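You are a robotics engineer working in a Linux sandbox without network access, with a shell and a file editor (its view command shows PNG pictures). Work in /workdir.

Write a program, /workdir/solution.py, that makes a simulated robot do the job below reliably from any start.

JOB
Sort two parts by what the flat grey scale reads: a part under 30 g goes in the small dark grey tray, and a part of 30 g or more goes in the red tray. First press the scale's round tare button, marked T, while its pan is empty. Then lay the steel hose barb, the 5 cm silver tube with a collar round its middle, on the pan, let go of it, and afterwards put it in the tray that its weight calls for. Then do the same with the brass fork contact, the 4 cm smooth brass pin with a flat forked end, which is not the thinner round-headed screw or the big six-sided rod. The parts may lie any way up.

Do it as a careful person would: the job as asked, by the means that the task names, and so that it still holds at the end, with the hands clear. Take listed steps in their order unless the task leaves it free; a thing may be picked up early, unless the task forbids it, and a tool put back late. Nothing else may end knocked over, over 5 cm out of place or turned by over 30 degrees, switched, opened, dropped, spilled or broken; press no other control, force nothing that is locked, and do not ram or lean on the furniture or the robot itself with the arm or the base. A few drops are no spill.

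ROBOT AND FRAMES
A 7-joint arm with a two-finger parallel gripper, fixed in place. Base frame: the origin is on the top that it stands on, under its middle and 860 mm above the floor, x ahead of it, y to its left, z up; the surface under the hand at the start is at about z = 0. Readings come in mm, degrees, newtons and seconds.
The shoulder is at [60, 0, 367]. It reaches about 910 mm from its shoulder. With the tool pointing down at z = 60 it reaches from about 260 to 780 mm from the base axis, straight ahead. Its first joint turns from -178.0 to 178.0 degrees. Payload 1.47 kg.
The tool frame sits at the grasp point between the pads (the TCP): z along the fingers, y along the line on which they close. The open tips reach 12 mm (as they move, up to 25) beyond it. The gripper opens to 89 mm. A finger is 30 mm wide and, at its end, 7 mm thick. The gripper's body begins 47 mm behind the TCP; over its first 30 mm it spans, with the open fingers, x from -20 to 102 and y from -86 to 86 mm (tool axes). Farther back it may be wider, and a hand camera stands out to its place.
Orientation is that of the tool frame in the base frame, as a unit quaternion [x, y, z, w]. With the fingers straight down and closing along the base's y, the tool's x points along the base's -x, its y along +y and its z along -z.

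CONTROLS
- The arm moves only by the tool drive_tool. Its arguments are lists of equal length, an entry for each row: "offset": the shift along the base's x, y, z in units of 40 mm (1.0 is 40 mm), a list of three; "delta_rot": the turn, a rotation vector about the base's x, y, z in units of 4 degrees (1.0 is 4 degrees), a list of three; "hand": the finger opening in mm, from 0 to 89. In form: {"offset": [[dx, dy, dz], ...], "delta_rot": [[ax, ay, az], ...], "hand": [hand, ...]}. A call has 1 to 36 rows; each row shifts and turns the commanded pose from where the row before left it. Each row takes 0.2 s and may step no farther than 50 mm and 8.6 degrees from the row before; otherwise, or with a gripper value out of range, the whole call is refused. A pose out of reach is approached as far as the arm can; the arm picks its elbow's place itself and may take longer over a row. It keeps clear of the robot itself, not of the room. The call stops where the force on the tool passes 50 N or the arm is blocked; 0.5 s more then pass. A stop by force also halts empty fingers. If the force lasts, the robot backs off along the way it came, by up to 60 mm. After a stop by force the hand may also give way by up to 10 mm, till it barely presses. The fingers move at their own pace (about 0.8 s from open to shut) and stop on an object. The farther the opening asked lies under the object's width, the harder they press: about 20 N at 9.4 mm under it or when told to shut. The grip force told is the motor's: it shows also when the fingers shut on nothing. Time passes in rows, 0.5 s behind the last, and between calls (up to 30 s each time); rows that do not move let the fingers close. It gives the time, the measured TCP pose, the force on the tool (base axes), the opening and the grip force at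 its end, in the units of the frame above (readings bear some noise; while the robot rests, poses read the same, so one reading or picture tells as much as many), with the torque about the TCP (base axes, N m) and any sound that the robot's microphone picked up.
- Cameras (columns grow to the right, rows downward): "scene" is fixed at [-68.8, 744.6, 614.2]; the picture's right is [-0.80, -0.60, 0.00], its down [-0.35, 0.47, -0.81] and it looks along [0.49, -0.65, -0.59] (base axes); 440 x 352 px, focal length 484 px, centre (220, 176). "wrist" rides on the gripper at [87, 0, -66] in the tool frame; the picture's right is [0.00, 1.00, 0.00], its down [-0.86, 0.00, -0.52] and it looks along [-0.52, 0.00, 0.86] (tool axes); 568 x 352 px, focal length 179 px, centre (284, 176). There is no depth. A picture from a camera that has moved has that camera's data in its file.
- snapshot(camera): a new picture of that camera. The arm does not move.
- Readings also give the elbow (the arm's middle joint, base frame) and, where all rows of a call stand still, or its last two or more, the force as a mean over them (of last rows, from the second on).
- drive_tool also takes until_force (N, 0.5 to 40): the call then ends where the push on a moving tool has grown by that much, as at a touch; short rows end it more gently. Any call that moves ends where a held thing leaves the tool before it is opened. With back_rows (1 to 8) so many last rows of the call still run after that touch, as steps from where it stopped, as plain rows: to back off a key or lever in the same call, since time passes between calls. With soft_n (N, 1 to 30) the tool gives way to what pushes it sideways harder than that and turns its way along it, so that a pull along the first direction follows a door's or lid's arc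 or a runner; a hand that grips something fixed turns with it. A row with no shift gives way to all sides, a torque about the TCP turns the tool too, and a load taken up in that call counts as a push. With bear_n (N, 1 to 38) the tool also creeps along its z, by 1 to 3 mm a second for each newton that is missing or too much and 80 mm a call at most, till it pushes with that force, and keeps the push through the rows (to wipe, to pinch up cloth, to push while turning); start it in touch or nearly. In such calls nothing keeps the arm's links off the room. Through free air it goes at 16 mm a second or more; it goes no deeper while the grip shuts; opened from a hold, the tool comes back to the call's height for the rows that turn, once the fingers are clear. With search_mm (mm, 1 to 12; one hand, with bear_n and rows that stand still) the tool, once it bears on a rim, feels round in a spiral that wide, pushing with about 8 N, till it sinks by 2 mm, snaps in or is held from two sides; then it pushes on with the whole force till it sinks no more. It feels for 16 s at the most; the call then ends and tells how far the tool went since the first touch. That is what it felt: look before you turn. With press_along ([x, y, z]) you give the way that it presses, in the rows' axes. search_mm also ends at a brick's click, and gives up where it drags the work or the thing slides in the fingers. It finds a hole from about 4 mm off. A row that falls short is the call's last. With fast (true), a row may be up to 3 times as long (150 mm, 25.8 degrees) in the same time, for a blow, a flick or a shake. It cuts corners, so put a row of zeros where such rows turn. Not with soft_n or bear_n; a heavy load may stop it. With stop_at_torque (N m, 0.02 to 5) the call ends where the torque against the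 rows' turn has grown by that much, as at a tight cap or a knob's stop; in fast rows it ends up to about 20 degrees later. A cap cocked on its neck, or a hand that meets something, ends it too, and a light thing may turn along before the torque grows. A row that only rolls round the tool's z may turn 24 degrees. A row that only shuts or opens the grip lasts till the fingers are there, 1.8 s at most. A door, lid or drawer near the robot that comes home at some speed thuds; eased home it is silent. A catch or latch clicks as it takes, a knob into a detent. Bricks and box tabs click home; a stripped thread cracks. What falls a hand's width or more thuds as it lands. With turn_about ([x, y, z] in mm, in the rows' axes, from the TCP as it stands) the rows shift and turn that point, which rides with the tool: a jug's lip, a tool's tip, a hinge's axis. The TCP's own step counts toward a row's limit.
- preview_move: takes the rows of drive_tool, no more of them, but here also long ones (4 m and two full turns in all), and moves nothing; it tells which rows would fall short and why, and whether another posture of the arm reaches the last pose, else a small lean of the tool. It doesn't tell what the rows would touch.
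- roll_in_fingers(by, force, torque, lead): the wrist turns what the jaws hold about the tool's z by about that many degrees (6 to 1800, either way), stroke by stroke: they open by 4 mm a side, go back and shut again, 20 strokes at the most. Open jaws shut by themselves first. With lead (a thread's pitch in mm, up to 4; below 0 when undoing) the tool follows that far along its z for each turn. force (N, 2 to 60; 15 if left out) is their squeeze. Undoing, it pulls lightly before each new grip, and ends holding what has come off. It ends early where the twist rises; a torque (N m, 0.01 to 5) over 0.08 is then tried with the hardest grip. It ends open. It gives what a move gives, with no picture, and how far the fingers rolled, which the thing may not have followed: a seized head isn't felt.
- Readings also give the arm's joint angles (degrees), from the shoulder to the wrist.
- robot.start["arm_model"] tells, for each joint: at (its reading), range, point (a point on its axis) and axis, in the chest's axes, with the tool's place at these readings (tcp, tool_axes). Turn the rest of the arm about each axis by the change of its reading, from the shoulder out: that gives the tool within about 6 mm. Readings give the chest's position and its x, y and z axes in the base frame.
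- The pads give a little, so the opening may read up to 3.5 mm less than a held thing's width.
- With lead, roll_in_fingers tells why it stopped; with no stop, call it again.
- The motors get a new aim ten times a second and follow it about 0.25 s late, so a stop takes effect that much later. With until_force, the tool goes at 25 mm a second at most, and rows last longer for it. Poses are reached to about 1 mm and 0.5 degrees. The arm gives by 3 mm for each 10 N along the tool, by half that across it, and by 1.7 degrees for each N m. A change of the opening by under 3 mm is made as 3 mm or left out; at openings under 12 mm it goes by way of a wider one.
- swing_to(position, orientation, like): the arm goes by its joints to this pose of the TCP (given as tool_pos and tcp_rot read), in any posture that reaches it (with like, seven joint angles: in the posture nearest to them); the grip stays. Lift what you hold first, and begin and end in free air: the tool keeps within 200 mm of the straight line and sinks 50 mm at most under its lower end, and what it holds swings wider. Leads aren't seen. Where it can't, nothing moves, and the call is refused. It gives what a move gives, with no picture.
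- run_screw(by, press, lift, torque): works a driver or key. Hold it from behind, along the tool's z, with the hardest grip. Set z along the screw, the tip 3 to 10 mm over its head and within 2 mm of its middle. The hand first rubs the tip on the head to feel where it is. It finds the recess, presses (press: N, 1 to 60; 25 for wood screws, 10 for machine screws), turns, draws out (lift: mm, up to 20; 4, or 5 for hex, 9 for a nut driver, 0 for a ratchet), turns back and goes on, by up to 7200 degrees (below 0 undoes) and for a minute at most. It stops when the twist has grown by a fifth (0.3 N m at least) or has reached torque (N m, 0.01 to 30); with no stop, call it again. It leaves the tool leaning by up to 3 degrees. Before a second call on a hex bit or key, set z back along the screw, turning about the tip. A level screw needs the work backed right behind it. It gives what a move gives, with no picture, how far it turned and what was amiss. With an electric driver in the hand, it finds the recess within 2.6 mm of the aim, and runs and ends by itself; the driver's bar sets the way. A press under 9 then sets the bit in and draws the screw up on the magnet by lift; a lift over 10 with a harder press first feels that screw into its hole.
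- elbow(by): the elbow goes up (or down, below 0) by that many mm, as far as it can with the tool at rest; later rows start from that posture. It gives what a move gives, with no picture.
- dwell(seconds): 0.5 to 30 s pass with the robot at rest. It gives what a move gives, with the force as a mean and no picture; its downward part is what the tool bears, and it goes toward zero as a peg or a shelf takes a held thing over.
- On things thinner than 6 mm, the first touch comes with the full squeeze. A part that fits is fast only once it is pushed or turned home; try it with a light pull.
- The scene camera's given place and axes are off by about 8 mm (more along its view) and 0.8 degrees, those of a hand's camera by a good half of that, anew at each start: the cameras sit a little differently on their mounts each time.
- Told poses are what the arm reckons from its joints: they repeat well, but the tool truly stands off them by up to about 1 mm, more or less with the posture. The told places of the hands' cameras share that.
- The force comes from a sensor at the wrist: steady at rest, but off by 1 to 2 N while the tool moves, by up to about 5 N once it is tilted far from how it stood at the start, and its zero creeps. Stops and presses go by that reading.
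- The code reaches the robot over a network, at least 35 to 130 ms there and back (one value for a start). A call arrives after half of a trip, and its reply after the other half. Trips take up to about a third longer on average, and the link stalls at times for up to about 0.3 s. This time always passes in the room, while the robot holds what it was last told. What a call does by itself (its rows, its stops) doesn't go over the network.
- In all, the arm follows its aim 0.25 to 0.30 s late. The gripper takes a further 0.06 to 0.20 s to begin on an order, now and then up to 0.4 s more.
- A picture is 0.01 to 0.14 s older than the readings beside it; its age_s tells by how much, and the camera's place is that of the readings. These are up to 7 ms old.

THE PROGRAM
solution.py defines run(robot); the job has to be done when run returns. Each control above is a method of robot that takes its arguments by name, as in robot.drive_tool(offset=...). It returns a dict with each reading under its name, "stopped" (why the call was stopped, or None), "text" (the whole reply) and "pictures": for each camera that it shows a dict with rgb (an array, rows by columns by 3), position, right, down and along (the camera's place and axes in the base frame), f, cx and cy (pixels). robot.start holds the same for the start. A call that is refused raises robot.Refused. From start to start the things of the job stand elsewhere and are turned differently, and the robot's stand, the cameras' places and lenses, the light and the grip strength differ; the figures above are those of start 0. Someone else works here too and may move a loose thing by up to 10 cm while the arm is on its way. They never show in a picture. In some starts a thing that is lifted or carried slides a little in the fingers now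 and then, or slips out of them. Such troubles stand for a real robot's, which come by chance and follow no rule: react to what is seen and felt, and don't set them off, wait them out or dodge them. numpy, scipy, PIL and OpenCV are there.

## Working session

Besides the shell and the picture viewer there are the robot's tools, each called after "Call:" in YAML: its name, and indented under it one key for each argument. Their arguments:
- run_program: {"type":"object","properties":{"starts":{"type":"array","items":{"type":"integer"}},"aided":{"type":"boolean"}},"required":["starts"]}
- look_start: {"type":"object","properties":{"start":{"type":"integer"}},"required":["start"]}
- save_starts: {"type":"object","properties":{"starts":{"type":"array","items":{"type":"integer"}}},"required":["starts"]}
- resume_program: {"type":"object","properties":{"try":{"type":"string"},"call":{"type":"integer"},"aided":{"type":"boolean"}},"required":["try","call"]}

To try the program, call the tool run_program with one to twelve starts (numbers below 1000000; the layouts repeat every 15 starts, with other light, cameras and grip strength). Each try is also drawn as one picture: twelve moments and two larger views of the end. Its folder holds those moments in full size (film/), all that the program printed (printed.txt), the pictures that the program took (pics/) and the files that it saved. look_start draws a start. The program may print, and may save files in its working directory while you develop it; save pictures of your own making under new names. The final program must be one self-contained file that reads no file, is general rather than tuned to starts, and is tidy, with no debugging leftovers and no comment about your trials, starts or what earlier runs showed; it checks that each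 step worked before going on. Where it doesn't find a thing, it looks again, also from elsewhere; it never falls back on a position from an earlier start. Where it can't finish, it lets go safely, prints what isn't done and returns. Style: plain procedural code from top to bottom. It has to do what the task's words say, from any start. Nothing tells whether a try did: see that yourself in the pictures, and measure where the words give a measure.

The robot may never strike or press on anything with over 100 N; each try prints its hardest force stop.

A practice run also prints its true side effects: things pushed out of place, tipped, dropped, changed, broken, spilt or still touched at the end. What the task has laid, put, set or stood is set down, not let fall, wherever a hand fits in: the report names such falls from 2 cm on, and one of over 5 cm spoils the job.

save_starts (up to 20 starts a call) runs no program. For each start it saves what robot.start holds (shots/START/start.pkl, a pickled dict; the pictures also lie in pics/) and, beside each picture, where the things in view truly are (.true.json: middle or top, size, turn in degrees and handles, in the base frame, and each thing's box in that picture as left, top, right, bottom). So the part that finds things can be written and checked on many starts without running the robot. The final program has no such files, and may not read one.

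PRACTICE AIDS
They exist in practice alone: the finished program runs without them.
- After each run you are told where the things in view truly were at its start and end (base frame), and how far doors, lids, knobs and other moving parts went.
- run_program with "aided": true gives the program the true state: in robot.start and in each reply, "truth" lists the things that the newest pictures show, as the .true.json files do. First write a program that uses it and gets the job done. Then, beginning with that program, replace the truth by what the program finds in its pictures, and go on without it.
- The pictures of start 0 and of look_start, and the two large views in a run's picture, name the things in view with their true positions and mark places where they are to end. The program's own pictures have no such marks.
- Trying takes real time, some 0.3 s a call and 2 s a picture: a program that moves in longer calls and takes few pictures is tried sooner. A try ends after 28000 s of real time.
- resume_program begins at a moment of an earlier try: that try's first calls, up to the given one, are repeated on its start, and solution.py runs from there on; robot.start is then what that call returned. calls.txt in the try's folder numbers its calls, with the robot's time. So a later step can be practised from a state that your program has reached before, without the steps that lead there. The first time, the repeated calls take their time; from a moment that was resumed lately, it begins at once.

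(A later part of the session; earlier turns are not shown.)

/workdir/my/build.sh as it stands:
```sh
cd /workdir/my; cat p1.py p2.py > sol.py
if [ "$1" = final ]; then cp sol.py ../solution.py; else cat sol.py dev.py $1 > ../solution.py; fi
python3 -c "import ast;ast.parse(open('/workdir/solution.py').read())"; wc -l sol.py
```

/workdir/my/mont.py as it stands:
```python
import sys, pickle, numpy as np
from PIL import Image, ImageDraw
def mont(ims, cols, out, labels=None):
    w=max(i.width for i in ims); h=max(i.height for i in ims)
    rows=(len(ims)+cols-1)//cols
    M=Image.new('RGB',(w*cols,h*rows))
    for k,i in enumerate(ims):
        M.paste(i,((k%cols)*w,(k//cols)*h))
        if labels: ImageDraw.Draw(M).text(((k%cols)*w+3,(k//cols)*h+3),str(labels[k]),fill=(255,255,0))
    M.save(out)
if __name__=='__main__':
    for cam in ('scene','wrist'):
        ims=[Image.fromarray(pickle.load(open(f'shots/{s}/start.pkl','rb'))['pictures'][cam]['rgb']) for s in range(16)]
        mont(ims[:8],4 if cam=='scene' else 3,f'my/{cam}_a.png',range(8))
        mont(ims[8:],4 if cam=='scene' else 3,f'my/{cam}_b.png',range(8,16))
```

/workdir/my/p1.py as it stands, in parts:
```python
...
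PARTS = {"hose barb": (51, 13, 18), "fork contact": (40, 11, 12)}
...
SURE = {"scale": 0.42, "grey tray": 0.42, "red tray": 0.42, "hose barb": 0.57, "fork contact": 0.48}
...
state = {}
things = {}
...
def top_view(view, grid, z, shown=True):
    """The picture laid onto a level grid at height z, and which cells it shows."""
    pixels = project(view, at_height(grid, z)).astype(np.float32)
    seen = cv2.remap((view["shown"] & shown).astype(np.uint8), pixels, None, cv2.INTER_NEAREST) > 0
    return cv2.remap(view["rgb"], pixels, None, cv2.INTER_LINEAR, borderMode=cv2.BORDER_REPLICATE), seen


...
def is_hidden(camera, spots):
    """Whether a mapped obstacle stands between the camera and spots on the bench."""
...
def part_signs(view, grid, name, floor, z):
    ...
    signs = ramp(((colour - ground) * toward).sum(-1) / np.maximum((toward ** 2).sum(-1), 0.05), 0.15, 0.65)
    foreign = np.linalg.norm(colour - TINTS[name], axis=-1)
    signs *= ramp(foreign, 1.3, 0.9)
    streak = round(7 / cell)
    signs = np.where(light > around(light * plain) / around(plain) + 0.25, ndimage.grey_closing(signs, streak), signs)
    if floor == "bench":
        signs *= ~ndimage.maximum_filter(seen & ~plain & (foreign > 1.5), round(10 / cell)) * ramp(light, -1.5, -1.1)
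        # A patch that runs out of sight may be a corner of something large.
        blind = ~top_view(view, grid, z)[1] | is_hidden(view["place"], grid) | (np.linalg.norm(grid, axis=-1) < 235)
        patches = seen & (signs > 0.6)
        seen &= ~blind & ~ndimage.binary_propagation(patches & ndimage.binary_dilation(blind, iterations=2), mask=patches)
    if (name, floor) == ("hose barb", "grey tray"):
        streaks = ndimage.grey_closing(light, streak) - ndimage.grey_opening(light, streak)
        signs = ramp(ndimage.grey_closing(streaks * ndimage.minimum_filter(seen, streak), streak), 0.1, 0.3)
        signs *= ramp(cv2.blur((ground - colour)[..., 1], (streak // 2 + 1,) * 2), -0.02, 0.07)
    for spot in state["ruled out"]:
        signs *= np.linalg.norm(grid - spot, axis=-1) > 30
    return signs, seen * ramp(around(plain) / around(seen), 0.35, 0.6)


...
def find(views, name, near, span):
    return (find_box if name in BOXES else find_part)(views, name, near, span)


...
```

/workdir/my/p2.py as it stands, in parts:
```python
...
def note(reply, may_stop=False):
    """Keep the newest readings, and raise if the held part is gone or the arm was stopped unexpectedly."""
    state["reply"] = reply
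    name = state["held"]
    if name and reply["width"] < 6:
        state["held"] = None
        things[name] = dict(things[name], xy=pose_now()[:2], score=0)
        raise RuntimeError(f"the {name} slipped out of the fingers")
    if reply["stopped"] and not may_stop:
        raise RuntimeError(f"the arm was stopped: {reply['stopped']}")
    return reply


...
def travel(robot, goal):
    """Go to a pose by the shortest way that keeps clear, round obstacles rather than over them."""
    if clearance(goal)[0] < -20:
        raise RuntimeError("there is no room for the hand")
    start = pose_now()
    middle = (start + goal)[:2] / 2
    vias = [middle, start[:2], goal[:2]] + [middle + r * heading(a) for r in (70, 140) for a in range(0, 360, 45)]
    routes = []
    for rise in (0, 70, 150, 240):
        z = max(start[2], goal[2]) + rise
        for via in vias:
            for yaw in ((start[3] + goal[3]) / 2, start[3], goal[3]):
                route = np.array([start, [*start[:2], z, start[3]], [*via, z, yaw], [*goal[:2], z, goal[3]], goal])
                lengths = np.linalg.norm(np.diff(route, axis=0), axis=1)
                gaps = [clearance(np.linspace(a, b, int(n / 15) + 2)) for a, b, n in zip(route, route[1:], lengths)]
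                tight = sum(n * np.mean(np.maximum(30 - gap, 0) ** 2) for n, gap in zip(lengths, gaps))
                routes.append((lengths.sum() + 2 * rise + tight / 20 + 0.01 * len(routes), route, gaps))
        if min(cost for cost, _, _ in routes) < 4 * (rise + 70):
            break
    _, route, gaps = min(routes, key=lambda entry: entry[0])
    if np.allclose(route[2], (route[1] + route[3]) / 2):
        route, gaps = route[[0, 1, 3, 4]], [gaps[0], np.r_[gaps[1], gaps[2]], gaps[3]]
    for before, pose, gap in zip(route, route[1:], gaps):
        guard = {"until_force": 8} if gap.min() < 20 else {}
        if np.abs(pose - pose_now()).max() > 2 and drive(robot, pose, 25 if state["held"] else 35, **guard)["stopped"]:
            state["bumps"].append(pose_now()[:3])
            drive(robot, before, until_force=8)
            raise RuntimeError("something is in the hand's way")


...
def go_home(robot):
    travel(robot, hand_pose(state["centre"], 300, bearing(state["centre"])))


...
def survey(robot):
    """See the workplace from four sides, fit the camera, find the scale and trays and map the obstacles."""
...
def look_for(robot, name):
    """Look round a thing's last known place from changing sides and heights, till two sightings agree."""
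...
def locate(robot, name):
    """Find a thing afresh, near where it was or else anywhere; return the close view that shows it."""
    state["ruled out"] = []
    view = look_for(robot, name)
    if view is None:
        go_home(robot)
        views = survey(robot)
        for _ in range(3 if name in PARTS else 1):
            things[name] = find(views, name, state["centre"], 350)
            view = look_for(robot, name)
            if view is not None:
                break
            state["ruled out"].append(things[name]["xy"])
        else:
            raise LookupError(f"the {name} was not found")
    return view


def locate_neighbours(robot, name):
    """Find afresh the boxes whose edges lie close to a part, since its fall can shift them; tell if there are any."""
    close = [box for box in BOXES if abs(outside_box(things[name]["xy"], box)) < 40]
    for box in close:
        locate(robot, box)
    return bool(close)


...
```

```bash
cd /workdir; cat my/dev.py; cat my/drops.py; cat my/tr2.py; cat my/t24.py; cat my/t19.py; cat my/show2.py; ls runs
```

```text
# ---- development logging (not part of the final program)
import pickle as _pk, time as _tm
_LOG = []; QUIET = False
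_OUT = []
def _say(*a):
    _OUT.append('%6.1f ' % state["reply"].get("time", 0) + ' '.join(str(x) for x in a))
_note = note
def note(reply, may_stop=False):
    state["reply"] = reply
    _say('  at', reply["tool_pos"], 'yaw %.0f' % pose_now()[3], 'w', reply["width"], 'F', reply["contact_force"], 'E', reply["elbow"], 'J', [round(j) for j in reply["joint angles"]], 'STOP ' + str(reply["stopped"]) if reply["stopped"] else '', [l for l in reply["text"].splitlines() if 'heard' in l] or '')
    return _note(reply, may_stop)
_make_view = make_view
def make_view(picture, position, axes, opening, holding):
    _LOG.append(dict(pic=picture, pos=position, axes=axes, width=opening, held=holding, things={k: dict(v) for k, v in things.items()}, st={k: state.get(k) for k in ('mount', 'grey', 'light', 'centre')}))
    _say('picture', len(_LOG) - 1)
    return _make_view(picture, position, axes, opening, holding)
def _wrap(name):
    f = globals()[name]
    def g(*a, **k):
        t = _tm.process_time()
        r = f(*a, **k)
        txt = r
        if isinstance(r, dict) and "score" in r: txt = '%.2f %s %.0f %s' % (r["score"], np.round(r["xy"], 1), r["yaw"], r.get("floor", "") + " LEAN" * r.get("leaning", 0))
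        elif isinstance(r, dict): txt = '%s open %.0f w %.0f cost %.0f %s' % (np.round(r["pose"]), r["opening"], r["width"], r["cost"], 'sq' * r["square"])
        _say(name.upper(), [x for x in a if isinstance(x, str)], txt, '(%.1fs)' % (_tm.process_time() - t))
        return r
    globals()[name] = g
for _n in ('find_box', 'find_part', 'read_display', 'plan_grip', 'plan_place'): _wrap(_n)
_take = take_picture
def take_picture(robot):
    note(robot.dwell(seconds=0.5))
    shot = robot.snapshot(camera="wrist")
    view = make_view(shot["pictures"]["wrist"], *tool_now(), state["reply"]["width"], state["held"])
    _LOG[-1]['truth'] = shot.get("truth")
    for t in shot.get("truth") or []:
        if t['name'] in ('steel hose barb', 'brass fork contact'):
            key = str((t.get('centre'), t.get('yaw'), t.get('tilt')))
            if state.get('T' + t['name']) != key and not state["held"]:
                state['T' + t['name']] = key; _say('TRUE', t['name'][6:10], key)
    return view
_drive = drive
def drive(robot, goal, step=35, **guard):
    _say('drive', np.round(goal, 1), guard or '', 'clear %.0f' % clearance(np.linspace(pose_now(), goal, 12)).min())
    return _drive(robot, goal, step, **guard)
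_print = print
def print(*a):
    _say("PRINT", *a); QUIET or _print(*a)
_run = run
def run(robot):
    _LOG.clear(); _OUT.clear()
    try:
        _run(robot)
    finally:
        open('trace.txt', 'w').write('\n'.join(_OUT))
        _pk.dump((_LOG, state["obstacles"].data if "obstacles" in state else None), open('log2.pkl', 'wb'))
        _print('time', state["reply"].get("time"), 'pictures', len(_LOG))

# ---- dev scenario: deliberate drops to practise recovery
# (box, offset along, offset across, part heading relative to the box)
DROPS = {"hose barb": [("scale", 70, -93, 90), ("scale", 60, -80, 70), ("scale", 116, -30, 10), ("scale", 121, -30, 70), ("grey tray", 0, 36, 90), ("grey tray", -56, 0, 90), ("grey tray", -40, 0, 10)],
         "fork contact": [("scale", 105, 20, 0), ("scale", 113, 40, 70), ("scale", 60, 94, 15), ("red tray", 0, 43, 90), ("red tray", 63, 0, 90), ("red tray", 50, 0, 0)]}
_set_down = set_down
def set_down(robot, floor):
    todo = DROPS[state["held"]]
    if not todo:
        return _set_down(robot, floor)
    box, a, b, turn = todo.pop(0)
    xy = spot_on(things[box], (a, b))
    poses = np.array([hand_pose(xy, LOW_Z, things[box]["yaw"] + turn - (things[state["held"]]["yaw"] - state["grip"]["pose"][3]) + k) for k in (0, 180)])
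    travel(robot, poses[awkwardness(poses).argmin()])
    _say('DROP', box, a, b, turn, np.round(xy))
    set_fingers(robot, state["reply"]["width"] + 15)
    robot.dwell(seconds=1)
    set_fingers(robot, 0)
_sort_part = sort_part
def sort_part(robot, name):
    for _ in range(2):
        try:
            return _sort_part(robot, name)
        except LookupError as e:
            print('GAVE UP', e)
            if 'not found' in str(e): return None
QUIET = True
import subprocess,sys,re
t=subprocess.run(['python3','tr.py',sys.argv[1]],capture_output=True,text=True).stdout
t=re.sub(r'>[-\d,]+( c-?\d+)?( J3=-?\d+)?; ?','',t)
t=t.replace('FIND_PART ','').replace('FIND_BOX ','').replace('hose barb','B').replace('fork contact','F').replace('PRINT Trying again: the','!').replace('PLAN_GRIP','GRIP').replace(' tray','')
t=re.sub(r'(\d\d+)\.\d*',r'\1',t); t=re.sub(r' *\n *',' | ',t); t=t.replace('DROP','\nDROP')
print(t)
# re-run the part finder on the logged calls; report changes
from data import *
import sol as V, re, cv2
from multiprocessing import Pool
cv2.setNumThreads(1)
def one(run):
    L=load2(run,V); out=[]; k=0; aim=None; prev={}
    for line in open(glob.glob('/workdir/runs/'+run+'/trace.txt')[0]):
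        if ' picture ' in line: k=int(line.split()[-1])
        m=re.search(r"FIND_PART \['(.*?)'\] (\S+) \[(.*?)\] (\S+) (.*?) ?\(",line)
        if m and k<min(len(L)-1,120) and k!=13 and (k==12 or L[k]['pos'][2]<330):
            name=m.group(1); old=np.array([float(x) for x in m.group(3).split()])
            vs=[L[j]['view'] for j in (1,4,7,10)] if k==12 else [L[k]['view']]
            at(L,13 if k==12 else k,V)
            near,span=(V.state['centre'],350) if k==12 else (old,60)
            f=V.find_part(vs,name,near,span)
            if abs(f['score']-float(m.group(2)))>0.07 or np.linalg.norm(f['xy']-old)>8: out.append('#%d %s %s %s > %.2f %s'%(k,name[:4],m.group(2),old.round().astype(int),f['score'],f['xy'].round().astype(int)))
    return run+' '+' | '.join(out)
if __name__=='__main__':
    runs=[r.split('/')[-2] for p in sys.argv[1:] for r in sorted(glob.glob('/workdir/runs/'+p+'/log2.pkl'))]
    with Pool(2) as p: print('\n'.join(x[:1500] for x in p.map(one,runs,1)))
from data import *
import sol as V
# usage: run:k:name:floor:x:y
ims=[];tags=[]
for a in sys.argv[1:]:
    r,k,name,floor,x,y=a.split(':'); L=load2('*_start'+r,V); name={'f':'fork contact','b':'hose barb','g':'grey tray','r':'red tray'}[name]
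    ks=[int(j) for j in k.split(',')]
    vs=[at(L,j,V) for j in ks]
    if ks[-1]<13: at(L,13,V)
    near=np.array([float(x),float(y)]); g=V.make_grid(near,130,130,1)
    for v in vs:
        if name in V.PARTS: s,seen=V.part_signs(v,g,name,{'b':'bench','s':'scale','g':'grey tray','r':'red tray'}[floor],{'b':8,'s':26}.get(floor,12))
        else: s,seen=V.box_signs(v,g,name)
        rgb,_=V.top_view(v,g,5)
        ims+= [im(rgb),im(np.dstack([s*seen*255,s*seen*255,(1-seen)*160+s*seen*255]))]; tags+=[a,'']
    print(a,V.find(vs,name,near,130))
mont(ims,6,'v.png',tags)
from data import *
ims=[];tags=[]
for a in sys.argv[1:]:
    r,ks=a.split(':'); L,_=pickle.load(open(sorted(glob.glob('/workdir/runs/*_start'+r+'/log2.pkl'))[-1],'rb'))
    for k in ks.split(','): ims.append(im(L[int(k)]['pic']['rgb'])); tags.append(r+':'+k)
mont(ims,3,'v.png',tags)
002_start0
003_start2
004_start1
005_start1
006_start11
006_start13
006_start15
006_start3
006_start4
006_start7
008_start7
009_start12
009_start16
009_start9
010_start0
011_start0
012_start1
012_start2
012_start3
012_start5
013_start49
013_start51
013_start52
013_start53
013_start54
014_start55
014_start56
014_start57
014_start58
014_start59
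015_start61
016_start61
017_start62
```

View /workdir/my/v.png

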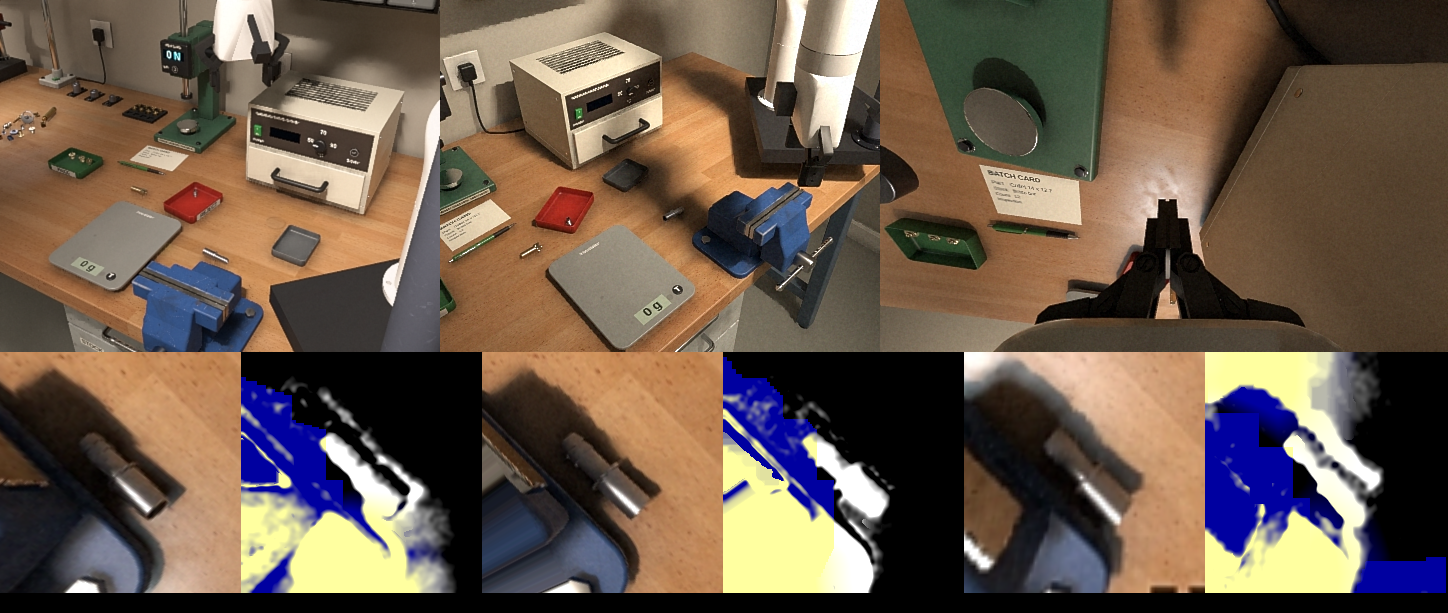

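```bash
cd /workdir; grep -h -o "STOP .*" runs/01*/trace.txt | cut -c1-150 | sed -E 's/[0-9.]+/N/g' | sort | uniq -c | sort -rn | head -20; for f in runs/01[1-7]*/trace.txt; do echo -n "$f: "; grep FIND_PART $f | head -2 | sed -E 's/.*FIND_PART//' | tr '\n' ' '; echo; done; cat my/data.py; cat my/lay.py
```

```text
    124 STOP stopped in row N: the force on the tool changed by as much as was asked; the commanded pose now lies on the row's line, as far along as the tool
     43 STOP stopped in row N: the force on the tool changed by as much as was asked; the commanded pose now lies on the row's line, as far along as the tool 
     14 STOP stopped in row N: the force on the tool passed its limit at N N (the readings are from after the stop); the commanded pose is now the measured o
     10 STOP stopped in row N: the held thing left the tool; the commanded pose is now the measured one 
      4 STOP stopped in row N: the arm was blocked (hand on something outside); the commanded pose is now the measured one 
      2 STOP stopped in row N: the force on the tool passed its limit at N N (the readings are from after the stop); the commanded pose is now the measured 
      1 STOP stopped in row N: the arm was blocked; the commanded pose is now the measured one 
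runs/011_start0/trace.txt:  ['hose barb'] 0.69 [321.1 251.3] 45 bench (0.6s)  ['fork contact'] 0.70 [586.1 360.3] 48 bench (0.5s) 
runs/012_start1/trace.txt:  ['hose barb'] 0.71 [321.4 253.1] 45 bench (0.8s)  ['fork contact'] 0.67 [586.4 362.1] 48 bench (0.7s) 
runs/012_start2/trace.txt:  ['hose barb'] 0.64 [323. 252.] 43 bench (0.9s)  ['fork contact'] 0.70 [587. 360.] 46 bench (0.8s) 
runs/012_start3/trace.txt:  ['hose barb'] 0.67 [356.5 285.4] 45 bench (0.9s)  ['fork contact'] 0.70 [621.5 396.4] 46 bench (0.8s) 
runs/012_start5/trace.txt:  ['hose barb'] 0.69 [324.6 251.2] 43 bench (0.9s)  ['fork contact'] 0.63 [589.6 361.2] 46 bench (0.8s) 
runs/013_start49/trace.txt:  ['hose barb'] 0.67 [322.  251.6] 45 bench (1.0s)  ['fork contact'] 0.62 [586.  361.6] 45 bench (0.8s) 
runs/013_start51/trace.txt:  ['hose barb'] 0.67 [285.3 216.9] 45 bench (0.8s)  ['fork contact'] 0.68 [551.3 325.9] 48 bench (0.7s) 
runs/013_start52/trace.txt:  ['hose barb'] 0.67 [289.6 215.2] 45 bench (0.8s)  ['fork contact'] 0.63 [554.6 323.2] 48 bench (0.7s) 
runs/013_start53/trace.txt:  ['hose barb'] 0.67 [358.3 287.9] 45 bench (0.9s)  ['fork contact'] 0.70 [625.3 397.9] 50 bench (0.8s) 
runs/013_start54/trace.txt:  ['hose barb'] 0.68 [286.6 216.5] 43 bench (0.8s)  ['fork contact'] 0.61 [551.6 324.5] 46 bench (0.6s) 
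runs/014_start55/trace.txt:  ['hose barb'] 0.70 [287.4 215.4] 42 bench (0.9s)  ['fork contact'] 0.63 [552.4 326.4] 46 bench (0.7s) 
runs/014_start56/trace.txt:  ['hose barb'] 0.71 [321.4 250.9] 45 bench (1.0s)  ['fork contact'] 0.66 [587.4 360.9] 46 bench (0.8s) 
runs/014_start57/trace.txt:  ['hose barb'] 0.68 [287.8 216.3] 43 bench (0.8s)  ['fork contact'] 0.65 [551.8 325.3] 48 bench (0.7s) 
runs/014_start58/trace.txt:  ['hose barb'] 0.68 [323.  250.3] 43 bench (0.9s)  ['fork contact'] 0.65 [589.  359.3] 48 bench (0.7s) 
runs/014_start59/trace.txt:  ['hose barb'] 0.69 [323.7 322.4] 45 bench (0.9s)  ['fork contact'] 0.73 [590.7 433.4] 45 bench (0.7s) 
runs/015_start61/trace.txt:  ['hose barb'] 0.68 [324.  251.8] 45 bench (0.7s)  ['fork contact'] 0.69 [589.  362.8] 45 bench (0.6s) 
runs/016_start61/trace.txt:  ['hose barb'] 0.70 [324.  251.8] 43 bench (1.5s)  ['fork contact'] 0.68 [589.  362.8] 46 bench (1.3s) 
runs/017_start62/trace.txt:  ['hose barb'] 0.65 [323.5 251.9] 45 bench (1.8s)  ['fork contact'] 0.61 [588.5 360.9] 54 bench (1.6s) 
import pickle,glob,sys,time,numpy as np
sys.path.insert(0,'/workdir/my')
from scipy.spatial.transform import Rotation
from PIL import Image
from mont import mont
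np.set_printoptions(precision=2,suppress=True,linewidth=170)
RUNS=sorted(glob.glob('/workdir/runs/00[5-9]_start*'))
NAMES={'scale':'parts scale','grey tray':'grey counting tray','red tray':'red tray for rejects','hose barb':'steel hose barb','fork contact':'brass fork contact'}
def load(run,V):
    L=[l for l in pickle.load(open(run+'/log.pkl','rb')) ]; T={}
    V.state['mount']=np.zeros(6); V.state['heights']=np.zeros((256,256))
    for l in L:
        for t in l.get('truth') or []: T[t['name']]=t
        l['T']=dict(T)
        if l['pic']['f']<300: l['view']=V.make_view(l['pic'],np.array(l['pos']),Rotation.from_quat(l['rot']).as_matrix(),l['width'],l['tag'].startswith(('held','over')))
    return [l for l in L if 'view' in l]
def im(a,s=1):
    i=Image.fromarray(np.clip(a,0,255).astype('u1')); return i.resize((int(i.width*s),int(i.height*s)),Image.BICUBIC) if s!=1 else i
def load2(run,V):
    L,O=pickle.load(open(sorted(glob.glob('/workdir/runs/'+run+'/log2.pkl'))[-1],'rb'))
    for l in L:
        V.state.update(l['st']); l['view']=V.make_view(l['pic'],l['pos'],l['axes'],l['width'],l['held'])
    if O is not None:
        V.state['obstacles']=V.cKDTree(O); H=np.zeros((256,256)); np.maximum.at(H,tuple((O[:,:2]/8).round().astype(int).T+128),O[:,2]); V.state['heights']=V.ndimage.maximum_filter(H,3)
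    V.state.update({'ruled out':[],'missed':[],'bumps':[]})
    return L
def at(L,k,V):
    l=L[k]; V.state.update(l['st']); V.things.clear(); V.things.update(l['things']); V.state['held']=l['held']
    V.state['reply']={'tool_pos':l['pos'],'tcp_rot':Rotation.from_matrix(l['axes']).as_quat(),'width':l['width']}
    return l['view']
def obsmap(V,S,tree,cell=1.6):
    import cv2,warnings; warnings.simplefilter('ignore')
    g=V.make_grid((450,250),450,450,cell); sh=[V.top_view(v,g,0) for v in S]
    base=np.nanmedian(np.array([np.where(s[...,None],r,np.nan) for r,s in sh]),0); I=np.ascontiguousarray(np.nan_to_num(base).astype('u1'))
    top={}
    for x,y,z in tree.data.tolist(): top[x,y]=max(z,top.get((x,y),0))
    for (x,y),z in top.items():
        c=cv2.applyColorMap(np.uint8([[min(255,z*0.57)]]),cv2.COLORMAP_JET)[0,0][::-1].tolist()
        cv2.circle(I,(int(x/cell),int((y+200)/cell)),1,c,-1)
    return im(I)
import json,pickle,numpy as np,cv2
def truth(s):
    T={}
    for c in('scene','wrist'):
        for t in json.load(open(f'/workdir/shots/{s}/pics/000_{c}.true.json'))['things']: T[t['name']]=t
    return T
if __name__=='__main__':
  for s in range(20):
    T=truth(s); b=np.array(T['parts scale tare button']['centre'][:2])-[310,446]
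    o=[]
    for n in('grey counting tray','red tray for rejects'):
        if n in T:
            p=np.array(T[n]['centre'][:2])-b; o.append((n[:3],int((p[0]+p[1])*.707),int((p[1]-p[0])*.707),T[n]['yaw']))
    c=pickle.load(open(f'shots/{s}/start.pkl','rb'))['pictures']['scene']
    X,Y=np.meshgrid(np.arange(-800,800,10.),np.arange(-800,800,10.)); P=np.stack([X,Y,0*X],-1)-c['position']
    z=P@c['along']; u=c['cx']+c['f']*(P@c['right'])/z; v=c['cy']+c['f']*(P@c['down'])/z
    ok=(z>0)&(u>0)&(u<439)&(v>0)&(v<351)&(np.hypot(X,Y)>300)&(np.hypot(X,Y)<750)
    im=cv2.remap(c['rgb'],u.astype('f4'),v.astype('f4'),1); h=cv2.cvtColor(im,cv2.COLOR_RGB2HSV)
    w=ok&(h[...,0]>6)&(h[...,0]<20)&(h[...,1]>80)&(h[...,2]>40)
    print(s,b,o,'wood',int(X[w].mean()),int(Y[w].mean()),w.sum())
```

```bash
cd /workdir/my; python3 - <<'E'
s=open('p1.py').read()
old=s[s.index("        blind = ~top_view(view, grid, z)[1] | is_hidden"):s.index('    if (name, floor) == ("hose barb", "grey tray")')]
new='''        patches, blind = seen & (signs > 0.6), ndimage.binary_dilation(~top_view(view, grid, z)[1], iterations=2)
        seen &= ~ndimage.binary_propagation(patches & blind, mask=patches)
        seen &= ~is_hidden(view["place"], grid) & (np.linalg.norm(grid, axis=-1) > 235)
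'''
s=s.replace(old,new); open('p1.py','w').write(s)
s=open('p2.py').read()
s=s.replace('''    if name and reply["width"] < 6:''','''    if name and (reply["width"] < 6 or "left the tool" in (reply["stopped"] or "")):''')
old=s[s.index("    view = look_for(robot, name)\n    if view is None:"):s.index("def locate_neighbours")]
new='''    view = look_for(robot, name)
    if view is not None:
        return view
    go_home(robot)
    views = survey(robot)
    for _ in range(3 if name in PARTS else 1):
        found = find(views, name, state["centre"], 350)
        if found["score"] < SURE[name] - 0.2:
            break
        things[name] = found
        view = look_for(robot, name)
        if view is not None:
            return view
        state["ruled out"].append(found["xy"])
    raise LookupError(f"the {name} was not found")


'''
s=s.replace(old,new)
s=s.replace('''if gap.min() < 20 else {}''','''if gap.min() < 20 or state["bumps"] else {}''')
open('p2.py','w').write(s)
E
sh build.sh; cat tr.py
```

```text
893 sol.py
import sys,re,glob
lines=open(glob.glob('/workdir/runs/'+sys.argv[1]+'/trace.txt')[0]).read().splitlines()
out=[];last=None
for i,l in enumerate(lines):
    t,rest=l[:6],l[7:]
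    if rest.startswith('drive'):
        m=re.search(r'clear (-?\d+)',rest); g=re.search(r"force': (\d+)",rest)
        last='>'+','.join(str(round(float(x))) for x in re.findall(r'-?\d+\.?\d*',rest.split(']')[0]))+(' c'+m.group(1) if int(m.group(1))<30 else '')+(' g'+g.group(1) if g else '')
    elif rest.startswith('  at'):
        z=re.search(r', (-?[\d.]+)\] yaw',rest).group(1); w=re.search(r' w ([\d.]+)',rest).group(1); F=re.search(r'F \[.*?, .*?, (.*?)\]',rest).group(1); J=re.search(r'J \[(.*?)\]',rest).group(1).split(', ')
        if last:
            out.append(last+(' =z%s F%s'%(z,F) if ' g' in last and ('STOP' in rest or float(z)<50) else '')+(' J3=%s'%J[2] if abs(int(J[2]))>35 else '')+(' STOP' if 'STOP' in rest else '')+(' '+rest.split('[')[-1][:-1] if 'heard' in rest else '')+';'); last=None
        elif float(z)<50 or 'STOP' in rest or 'heard' in rest: out.append('(z%s w%s F%s%s)'%(z,w,F,rest[rest.find('] ',rest.find('J [')):] if 'STOP' in rest or 'heard' in rest else ''))
    elif rest.startswith('picture'): out.append('#'+rest.split()[1])
    else: out.append(re.sub(r"\s+"," ",re.sub(r"[\[\]']|array|\(\d+\.\ds\)","",re.sub(r'(\.\d)\d+(?=[ ,\]])',lambda m:m.group(0) if 'FIND' in rest else m.group(1),rest)))+'\n')
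print(' '.join(out))
```

Call:
run_program:
  starts: [62,61,63]

```text
start 62: the program ran to its end; ended at 262 s after 193 calls; force stops 0; side effects: none; picture: runs/018_start62/film.png
truly, at the start (base frame, mm): parts scale tare button middle [310.0, 446.0, 19.0], slid to -0.0 (shut 0.0, open 2.0); steel hose barb middle [322.0, 251.0, 9.0], turned -135.0 degrees; parts scale pan top [423.0, 412.0, 18.0], turned -135.0 degrees; count tray top [309.0, 91.0, 4.0], turned 133.0 degrees; brass fork contact middle [587.0, 361.0, 6.0], turned -135.0 degrees; reject tray top [501.0, 252.0, 4.0], turned -54.0 degrees; vice jaw middle [148.0, 347.0, 70.0], slid to 0.0 (shut 0.0, open 80.0); vice screw bar middle [95.0, 400.0, 46.0], turned to 0.0 degrees (shut 0.0, open 200.0); parts scale middle [410.0, 424.0, 9.0], turned -135.0 degrees; grey counting tray middle [309.0, 91.0, 9.0], turned 133.0 degrees; red tray for rejects middle [501.0, 252.0, 11.0], turned -54.0 degrees; heat dial of the dryer middle [427.0, 1.0, 155.0], turned to -90.0 degrees (shut -90.0, open 90.0)
truly, at the end (base frame, mm): parts scale tare button middle [310.0, 446.0, 19.0], slid to -0.0 (shut 0.0, open 2.0); steel hose barb middle [314.0, 89.0, 13.0], turned 33.0 degrees; parts scale pan top [423.0, 412.0, 18.0], turned -135.0 degrees; count tray top [309.0, 91.0, 4.0], turned 133.0 degrees; brass fork contact middle [497.0, 257.0, 10.0], turned -114.0 degrees; reject tray top [501.0, 252.0, 4.0], turned -54.0 degrees; power switch of the dryer middle [532.0, 97.0, 150.0], turned to 9.0 degrees (shut 9.0, open -9.0); parts scale middle [410.0, 424.0, 9.0], turned -135.0 degrees; red tray for rejects middle [501.0, 252.0, 11.0], turned -54.0 degrees; vice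 jaw middle [148.0, 347.0, 70.0], slid to 0.0 (shut 0.0, open 80.0); threaded nickel sleeve middle [535.0, 240.0, 12.0], turned -34.0 degrees; heat dial of the dryer middle [427.0, 1.0, 155.0], turned to -90.0 degrees (shut -90.0, open 90.0); grey counting tray middle [309.0, 91.0, 9.0], turned 133.0 degrees; vice screw bar middle [95.0, 400.0, 46.0], turned to 0.0 degrees (shut 0.0, open 200.0); start key of the dryer middle [386.0, -54.0, 152.0], slid to -0.0 (shut 0.0, open 2.0); zero key of the tester middle [770.0, 228.0, 217.0], slid to -0.0 (shut 0.0, open 2.0)
truly, parts that move: parts scale tare button slides from 0 (shut) to 2 (open) mm: -0 at the start, -0 to 1.4 on the way, -0 at the end; vice jaw slides from 0 (shut) to 80 (open) mm: 0 at the start, 0 to 0 on the way, 0 at the end; vice screw bar turns from 0 (shut) to 200 (open) degrees: 0 at the start, 0 to 0 on the way, 0 at the end; heat dial of the dryer turns from -90 (shut) to 90 (open) degrees: -90 at the start, -90 to -90 on the way, -90 at the end; power switch of the dryer turns from 9 (shut) to -9 (open) degrees: 9 at the start, 9 to 9 on the way, 9 at the end; zero key of the tester slides from 0 (shut) to 2 (open) mm: -0 at the start, -0 to -0 on the way, -0 at the end; start key of the dryer slides from 0 (shut) to 2 (open) mm: -0 at the start, -0 to -0 on the way, -0 at the end; drawer of the parts dryer slides from 0 (shut) to 160 (open) mm: 0 at the start, 0 to 0 on the way, 0 at the end
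The hose barb weighs 25 g.
Trying again: the hose barb slipped out of the fingers.
The hose barb lies in the grey tray.
The fork contact weighs 36 g.
The fork contact lies in the red tray.
time 261.5 pictures 43

start 61: the program ran to its end; ended at 325 s after 203 calls; force stops 0; side effects: none; picture: runs/018_start61/film.png
truly, at the start (base frame, mm): parts scale tare button middle [310.0, 446.0, 19.0], slid to -0.0 (shut 0.0, open 2.0); steel hose barb middle [322.0, 251.0, 9.0], turned -135.0 degrees; parts scale pan top [423.0, 412.0, 18.0], turned -135.0 degrees; count tray top [358.0, 132.0, 4.0], turned -37.0 degrees; brass fork contact middle [587.0, 361.0, 6.0], turned -135.0 degrees; reject tray top [638.0, 141.0, 4.0], turned -38.0 degrees; power switch of the dryer middle [532.0, 97.0, 150.0], turned to 9.0 degrees (shut 9.0, open -9.0); parts scale middle [410.0, 424.0, 9.0], turned -135.0 degrees; heat dial of the dryer middle [427.0, 1.0, 155.0], turned to -90.0 degrees (shut -90.0, open 90.0); grey counting tray middle [358.0, 132.0, 9.0], turned -37.0 degrees; red tray for rejects middle [638.0, 141.0, 11.0], turned -38.0 degrees; start key of the dryer middle [386.0, -54.0, 152.0], slid to -0.0 (shut 0.0, open 2.0); ram of the tester middle [810.0, 195.0, 238.0], slid to -0.0 (shut 0.0, open 76.0); drawer of the parts dryer middle [479.0, -6.0, 59.0], slid to 0.0 (shut 0.0, open 160.0); pen middle [684.0, 342.0, 5.0], turned -131.0 degrees; vice jaw middle [148.0, 347.0, 70.0], slid to 0.0 (shut 0.0, open 80.0)
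truly, at the end (base frame, mm): parts scale tare button middle [310.0, 446.0, 19.0], slid to -0.0 (shut 0.0, open 2.0); steel hose barb middle [359.0, 136.0, 13.0], turned 28.0 degrees; parts scale pan top [423.0, 412.0, 18.0], turned -135.0 degrees; count tray top [358.0, 132.0, 4.0], turned -37.0 degrees; brass fork contact middle [633.0, 137.0, 10.0], turned -113.0 degrees; reject tray top [638.0, 141.0, 4.0], turned -38.0 degrees; power switch of the dryer middle [532.0, 97.0, 150.0], turned to 9.0 degrees (shut 9.0, open -9.0); heat dial of the dryer middle [427.0, 1.0, 155.0], turned to -90.0 degrees (shut -90.0, open 90.0); parts scale middle [410.0, 424.0, 9.0], turned -135.0 degrees; grey counting tray middle [358.0, 132.0, 9.0], turned -37.0 degrees; vice jaw middle [148.0, 347.0, 70.0], slid to 0.0 (shut 0.0, open 80.0); start key of the dryer middle [386.0, -54.0, 152.0], slid to -0.0 (shut 0.0, open 2.0); drawer of the parts dryer middle [479.0, -6.0, 59.0], slid to 0.0 (shut 0.0, open 160.0); red tray for rejects middle [638.0, 141.0, 11.0], turned -38.0 degrees; pen middle [684.0, 342.0, 5.0], turned -131.0 degrees; parts dryer middle [540.0, -66.0, 103.0], turned -135.0 degrees
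truly, parts that move: parts scale tare button slides from 0 (shut) to 2 (open) mm: -0 at the start, -0 to 1.4 on the way, -0 at the end; power switch of the dryer turns from 9 (shut) to -9 (open) degrees: 9 at the start, 9 to 9 on the way, 9 at the end; heat dial of the dryer turns from -90 (shut) to 90 (open) degrees: -90 at the start, -90 to -90 on the way, -90 at the end; start key of the dryer slides from 0 (shut) to 2 (open) mm: -0 at the start, -0 to -0 on the way, -0 at the end; ram of the tester slides from 0 (shut) to 76 (open) mm: -0 at the start, -0 to -0 on the way, -0 at the end; drawer of the parts dryer slides from 0 (shut) to 160 (open) mm: 0 at the start, 0 to 0 on the way, 0 at the end; vice jaw slides from 0 (shut) to 80 (open) mm: 0 at the start, 0 to 0 on the way, 0 at the end; vice screw bar turns from 0 (shut) to 200 (open) degrees: 0 at the start, 0 to 0 on the way, 0 at the end
Trying again: the fingers did not close on the hose barb.
Trying again: the hose barb doesn't show where it was.
The hose barb weighs 25 g.
The hose barb lies in the grey tray.
The fork contact weighs 36 g.
The fork contact lies in the red tray.
time 324.7 pictures 44

start 63: the program ran to its end; ended at 233 s after 166 calls; force stops 0; side effects: none; picture: runs/018_start63/film.png
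truly, at the start (base frame, mm): parts scale tare button middle [346.0, 482.0, 19.0], slid to -0.0 (shut 0.0, open 2.0); steel hose barb middle [357.0, 286.0, 9.0], turned -135.0 degrees; parts scale pan top [458.0, 447.0, 18.0], turned -135.0 degrees; count tray top [618.0, 205.0, 4.0], turned 135.0 degrees; brass fork contact middle [622.0, 396.0, 6.0], turned -135.0 degrees; reject tray top [429.0, 197.0, 4.0], turned -24.0 degrees; vice jaw middle [183.0, 382.0, 70.0], slid to 0.0 (shut 0.0, open 80.0); vice screw bar middle [131.0, 435.0, 46.0], turned to 0.0 degrees (shut 0.0, open 200.0); parts scale middle [445.0, 460.0, 9.0], turned -135.0 degrees; red tray for rejects middle [429.0, 197.0, 11.0], turned -24.0 degrees; heat dial of the dryer middle [462.0, 37.0, 155.0], turned to -90.0 degrees (shut -90.0, open 90.0); power switch of the dryer middle [567.0, 133.0, 150.0], turned to 9.0 degrees (shut 9.0, open -9.0); start key of the dryer middle [422.0, -19.0, 152.0], slid to -0.0 (shut 0.0, open 2.0)
truly, at the end (base frame, mm): parts scale tare button middle [346.0, 482.0, 19.0], slid to -0.0 (shut 0.0, open 2.0); steel hose barb middle [613.0, 209.0, 13.0], turned -104.0 degrees; parts scale pan top [458.0, 447.0, 18.0], turned -135.0 degrees; count tray top [618.0, 205.0, 4.0], turned 135.0 degrees; brass fork contact middle [421.0, 200.0, 10.0], turned -147.0 degrees; reject tray top [429.0, 197.0, 4.0], turned -24.0 degrees; power switch of the dryer middle [567.0, 133.0, 150.0], turned to 9.0 degrees (shut 9.0, open -9.0); vice jaw middle [183.0, 382.0, 70.0], slid to 0.0 (shut 0.0, open 80.0); red tray for rejects middle [429.0, 197.0, 11.0], turned -24.0 degrees; threaded nickel sleeve middle [465.0, 203.0, 12.0], turned -4.0 degrees; parts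 scale middle [445.0, 460.0, 9.0], turned -135.0 degrees; heat dial of the dryer middle [462.0, 37.0, 155.0], turned to -90.0 degrees (shut -90.0, open 90.0); vice screw bar middle [131.0, 435.0, 46.0], turned to 0.0 degrees (shut 0.0, open 200.0); start key of the dryer middle [422.0, -19.0, 152.0], slid to -0.0 (shut 0.0, open 2.0); grey counting tray middle [618.0, 205.0, 9.0], turned 135.0 degrees; drawer of the parts dryer middle [515.0, 30.0, 59.0], slid to 0.0 (shut 0.0, open 160.0)
truly, parts that move: parts scale tare button slides from 0 (shut) to 2 (open) mm: -0 at the start, -0 to 1.3 on the way, -0 at the end; vice jaw slides from 0 (shut) to 80 (open) mm: 0 at the start, 0 to 0 on the way, 0 at the end; vice screw bar turns from 0 (shut) to 200 (open) degrees: 0 at the start, 0 to 0 on the way, 0 at the end; heat dial of the dryer turns from -90 (shut) to 90 (open) degrees: -90 at the start, -90 to -90 on the way, -90 at the end; power switch of the dryer turns from 9 (shut) to -9 (open) degrees: 9 at the start, 9 to 9 on the way, 9 at the end; start key of the dryer slides from 0 (shut) to 2 (open) mm: -0 at the start, -0 to -0 on the way, -0 at the end; drawer of the parts dryer slides from 0 (shut) to 160 (open) mm: 0 at the start, 0 to 0 on the way, 0 at the end; ram of the tester slides from 0 (shut) to 76 (open) mm: -0 at the start, -0 to -0 on the way, -0 at the end
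The hose barb weighs 25 g.
The hose barb lies in the grey tray.
The fork contact weighs 36 g.
The fork contact lies in the red tray.
time 233.0 pictures 36
```

```bash
cd /workdir/my; python3 tr2.py 018_start62; echo; python3 tr2.py 018_start61
```

```text
#0 scale 0.85 413 418 315 | red 0.87 505 248 126 | #1 #2 #3 #4 #5 #6 #7 #8 #9 #10 #11 #12 scale 0.79 410 424 315 | grey 0.73 309 89 136 | red 0.88 502 250 127 | B 0.64 322 251 45 bench | F 0.62 589 360 53 bench | #13 scale 0.78 409 425 315 | B 0.05 398 373 54 scale | F -0.02 417 411 163 scale | >310,448,52,45 g4; >310,448,39,45 g4 =z43 F2.2 STOP 'heard: click'; #14 READ_DISPLAY 0 | #15 READ_DISPLAY 0 | #16 B 0.80 323 250 43 bench | GRIP B 324 251 27 43 open 40 w 18 cost 34 sq | #17 B 0.71 320 249 45 bench | >324,251,27,43 c19 g4 =z26 F0.4; (z26 w18 F0.3) #18 scale 0.73 414 425 314 | >422,413,52,45 g4; >422,413,41,45 g2 =z44 F0.3 STOP; (z44 w30 F0.3) #19 B 0.70 422 412 47 scale | #20 READ_DISPLAY 25 | #21 READ_DISPLAY 25 | PRINT The B weighs 25 g. | GRIP B 422 413 45 47 open 40 w 18 cost 5 sq | #22 B 0.75 422 413 45 scale | >422,413,45,47 g4 =z44 F0.1; (z44 w18 F-0.1) >279,37,68,60 STOP; ! B slipped out of the fingers. | #23 B 0.18 294 263 22 bench | #24 B 0.75 385 280 43 bench | #25 B 0.53 384 281 50 bench | #26 scale 0.66 409 424 315 | #27 B 0.54 382 282 42 bench | #28 B 0.76 384 280 43 bench | GRIP B 384 280 27 43 open 40 w 18 cost 0 sq | #29 B 0.70 381 278 45 bench | >384,280,27,43 g4 =z26 F0.3; (z26 w18 F0.3) #30 grey 0.89 309 92 133 | PLAN_PLACE grey 311 89 30 133 | #31 grey 0.60 310 90 134 | >312,90,39,133 g4 =z38 F-0.3; >312,90,27,133 g2 =z30 F0.3 STOP; (z30 w29 F0.1) #32 B 0.58 314 90 137 grey | PRINT The B lies in the grey. | #33 F 0.75 589 362 44 bench | GRIP F 590 363 27 44 open 34 w 12 cost 5 sq | #34 F 0.73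 587 361 45 bench | >590,363,26,44 g4 =z25 F0.1; (z25 w13 F-0.1) #35 scale 0.75 412 424 314 | >422,412,52,45 g4; >422,412,41,45 g2 =z44 F-0.1 STOP; (z44 w25 F-0.1) #36 F 0.66 420 410 45 scale | #37 READ_DISPLAY 36 | #38 READ_DISPLAY 36 | PRINT The F weighs 36 g. | GRIP F 420 410 45 45 open 34 w 12 cost 5 sq | #39 F 0.71 422 411 42 scale | >420,410,44,45 g4 =z44 F-0.2; (z44 w13 F0.0) #40 red 0.86 500 252 126 | PLAN_PLACE red 496 259 30 66 | #41 red 0.75 499 252 126 | >496,259,39,66 g4 =z38 F-0.7 J3=36; >496,259,27,66 g2 =z30 F-0.1 STOP; (z30 w25 F-0.3) #42 F 0.73 496 256 68 red | PRINT The F lies in the red. |  | 

#0 scale 0.65 414 415 315 | red 0.84 635 138 142 | #1 #2 #3 #4 #5 #6 #7 #8 #9 #10 #11 #12 scale 0.79 410 424 315 | grey 0.75 360 130 142 | red 0.88 640 140 142 | B 0.70 324 252 45 bench | F 0.70 589 362 46 bench | #13 scale 0.77 410 425 315 | B 0.03 472 367 45 scale | F -0.02 467 383 2 scale | >311,448,52,45 g4; >311,448,39,45 g4 =z43 F2.3 STOP 'heard: click'; #14 READ_DISPLAY 0 | #15 READ_DISPLAY 0 | #16 B 0.80 323 250 43 bench | GRIP B 329 257 27 43 open 40 w 18 cost 50 | #17 B 0.74 320 249 45 bench | >329,257,27,43 c20 g4 =z26 F0.0; (z26 w0.0 F0.0) (z26 w39 F0.0) ! fingers did not close on the B. | #18 B 0.23 288 286 13 bench | #19 B 0.65 293 298 41 bench | #20 B 0.17 188 209 11 bench | #21 B 0.12 267 246 47 bench | #22 B 0.70 294 296 40 bench | GRIP B 294 297 24 -20 open 75 w 53 cost 182 | >294,297,79,-20 c16 g8; #23 B 0.05 345 331 138 bench | ! B doesnt show where it was. | >294,298,130,-20 c16 g8 J3=39; #24 B 0.16 256 239 34 bench | #25 B 0.61 293 297 43 bench | GRIP B 293 298 24 -17 open 75 w 53 cost 178 | >293,298,79,-17 c15 g8; >293,298,24,-17 c9 g4 =z24 F-0.1; (z25 w18 F2.9) >308,306,66,-17 c10 g8; #26 scale 0.74 413 429 314 | >423,413,51,45 g4 J3=36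; >423,413,41,45 g2 =z43 F0.5 J3=36 STOP; (z43 w29 F-0.1) #27 B 0.80 429 419 51 scale | #28 READ_DISPLAY 25 | #29 READ_DISPLAY 25 | PRINT The B weighs 25 g. | GRIP B 429 420 45 51 open 40 w 18 cost 5 sq | #30 B 0.72 428 419 50 scale | >429,420,45,51 g4 =z44 F-0.1 J3=36; (z44 w18 F0.1) #31 grey 0.88 360 134 142 | PLAN_PLACE grey 357 136 30 142 | #32 grey 0.50 358 132 142 | >357,137,39,142 g4 =z38 F-0.5 J3=44; >357,137,27,142 g2 =z30 F0.2 J3=42 STOP; (z30 w30 F-0.1) #33 B 0.63 355 138 144 grey | PRINT The B lies in the grey. | #34 F 0.75 588 361 46 bench | GRIP F 588 362 27 46 open 34 w 12 cost 5 sq | #35 F 0.72 587 360 40 bench | >588,362,26,46 g4 =z25 F-0.1; (z25 w13 F-0.2) #36 scale 0.76 413 429 314 | >423,413,52,45 g4; >423,413,41,45 g2 =z43 F-0.3 STOP; (z43 w25 F-0.4) #37 F 0.64 424 411 44 scale | #38 READ_DISPLAY 36 | #39 READ_DISPLAY 36 | PRINT The F weighs 36 g. | GRIP F 424 412 45 44 open 34 w 12 cost 5 sq | #40 F 0.66 423 412 46 scale | >424,412,44,44 g4 =z43 F-0.5; (z43 w13 F-0.5) #41 red 0.86 640 140 142 | PLAN_PLACE red 634 140 29 67 | >635,140,68,67 c16 g8; #42 red 0.81 637 139 141 | >635,140,38,67 c16 g4 =z38 F-0.6; >635,140,27,67 c16 g2 =z31 F0.2 STOP; (z31 w25 F-0.3) >635,140,170,67 c16 g8 J3=38; >531,258,170,67 c19 g8 J3=43; #43 F 0.66 633 137 67 red | PRINT The F lies in the red. |  | 
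```

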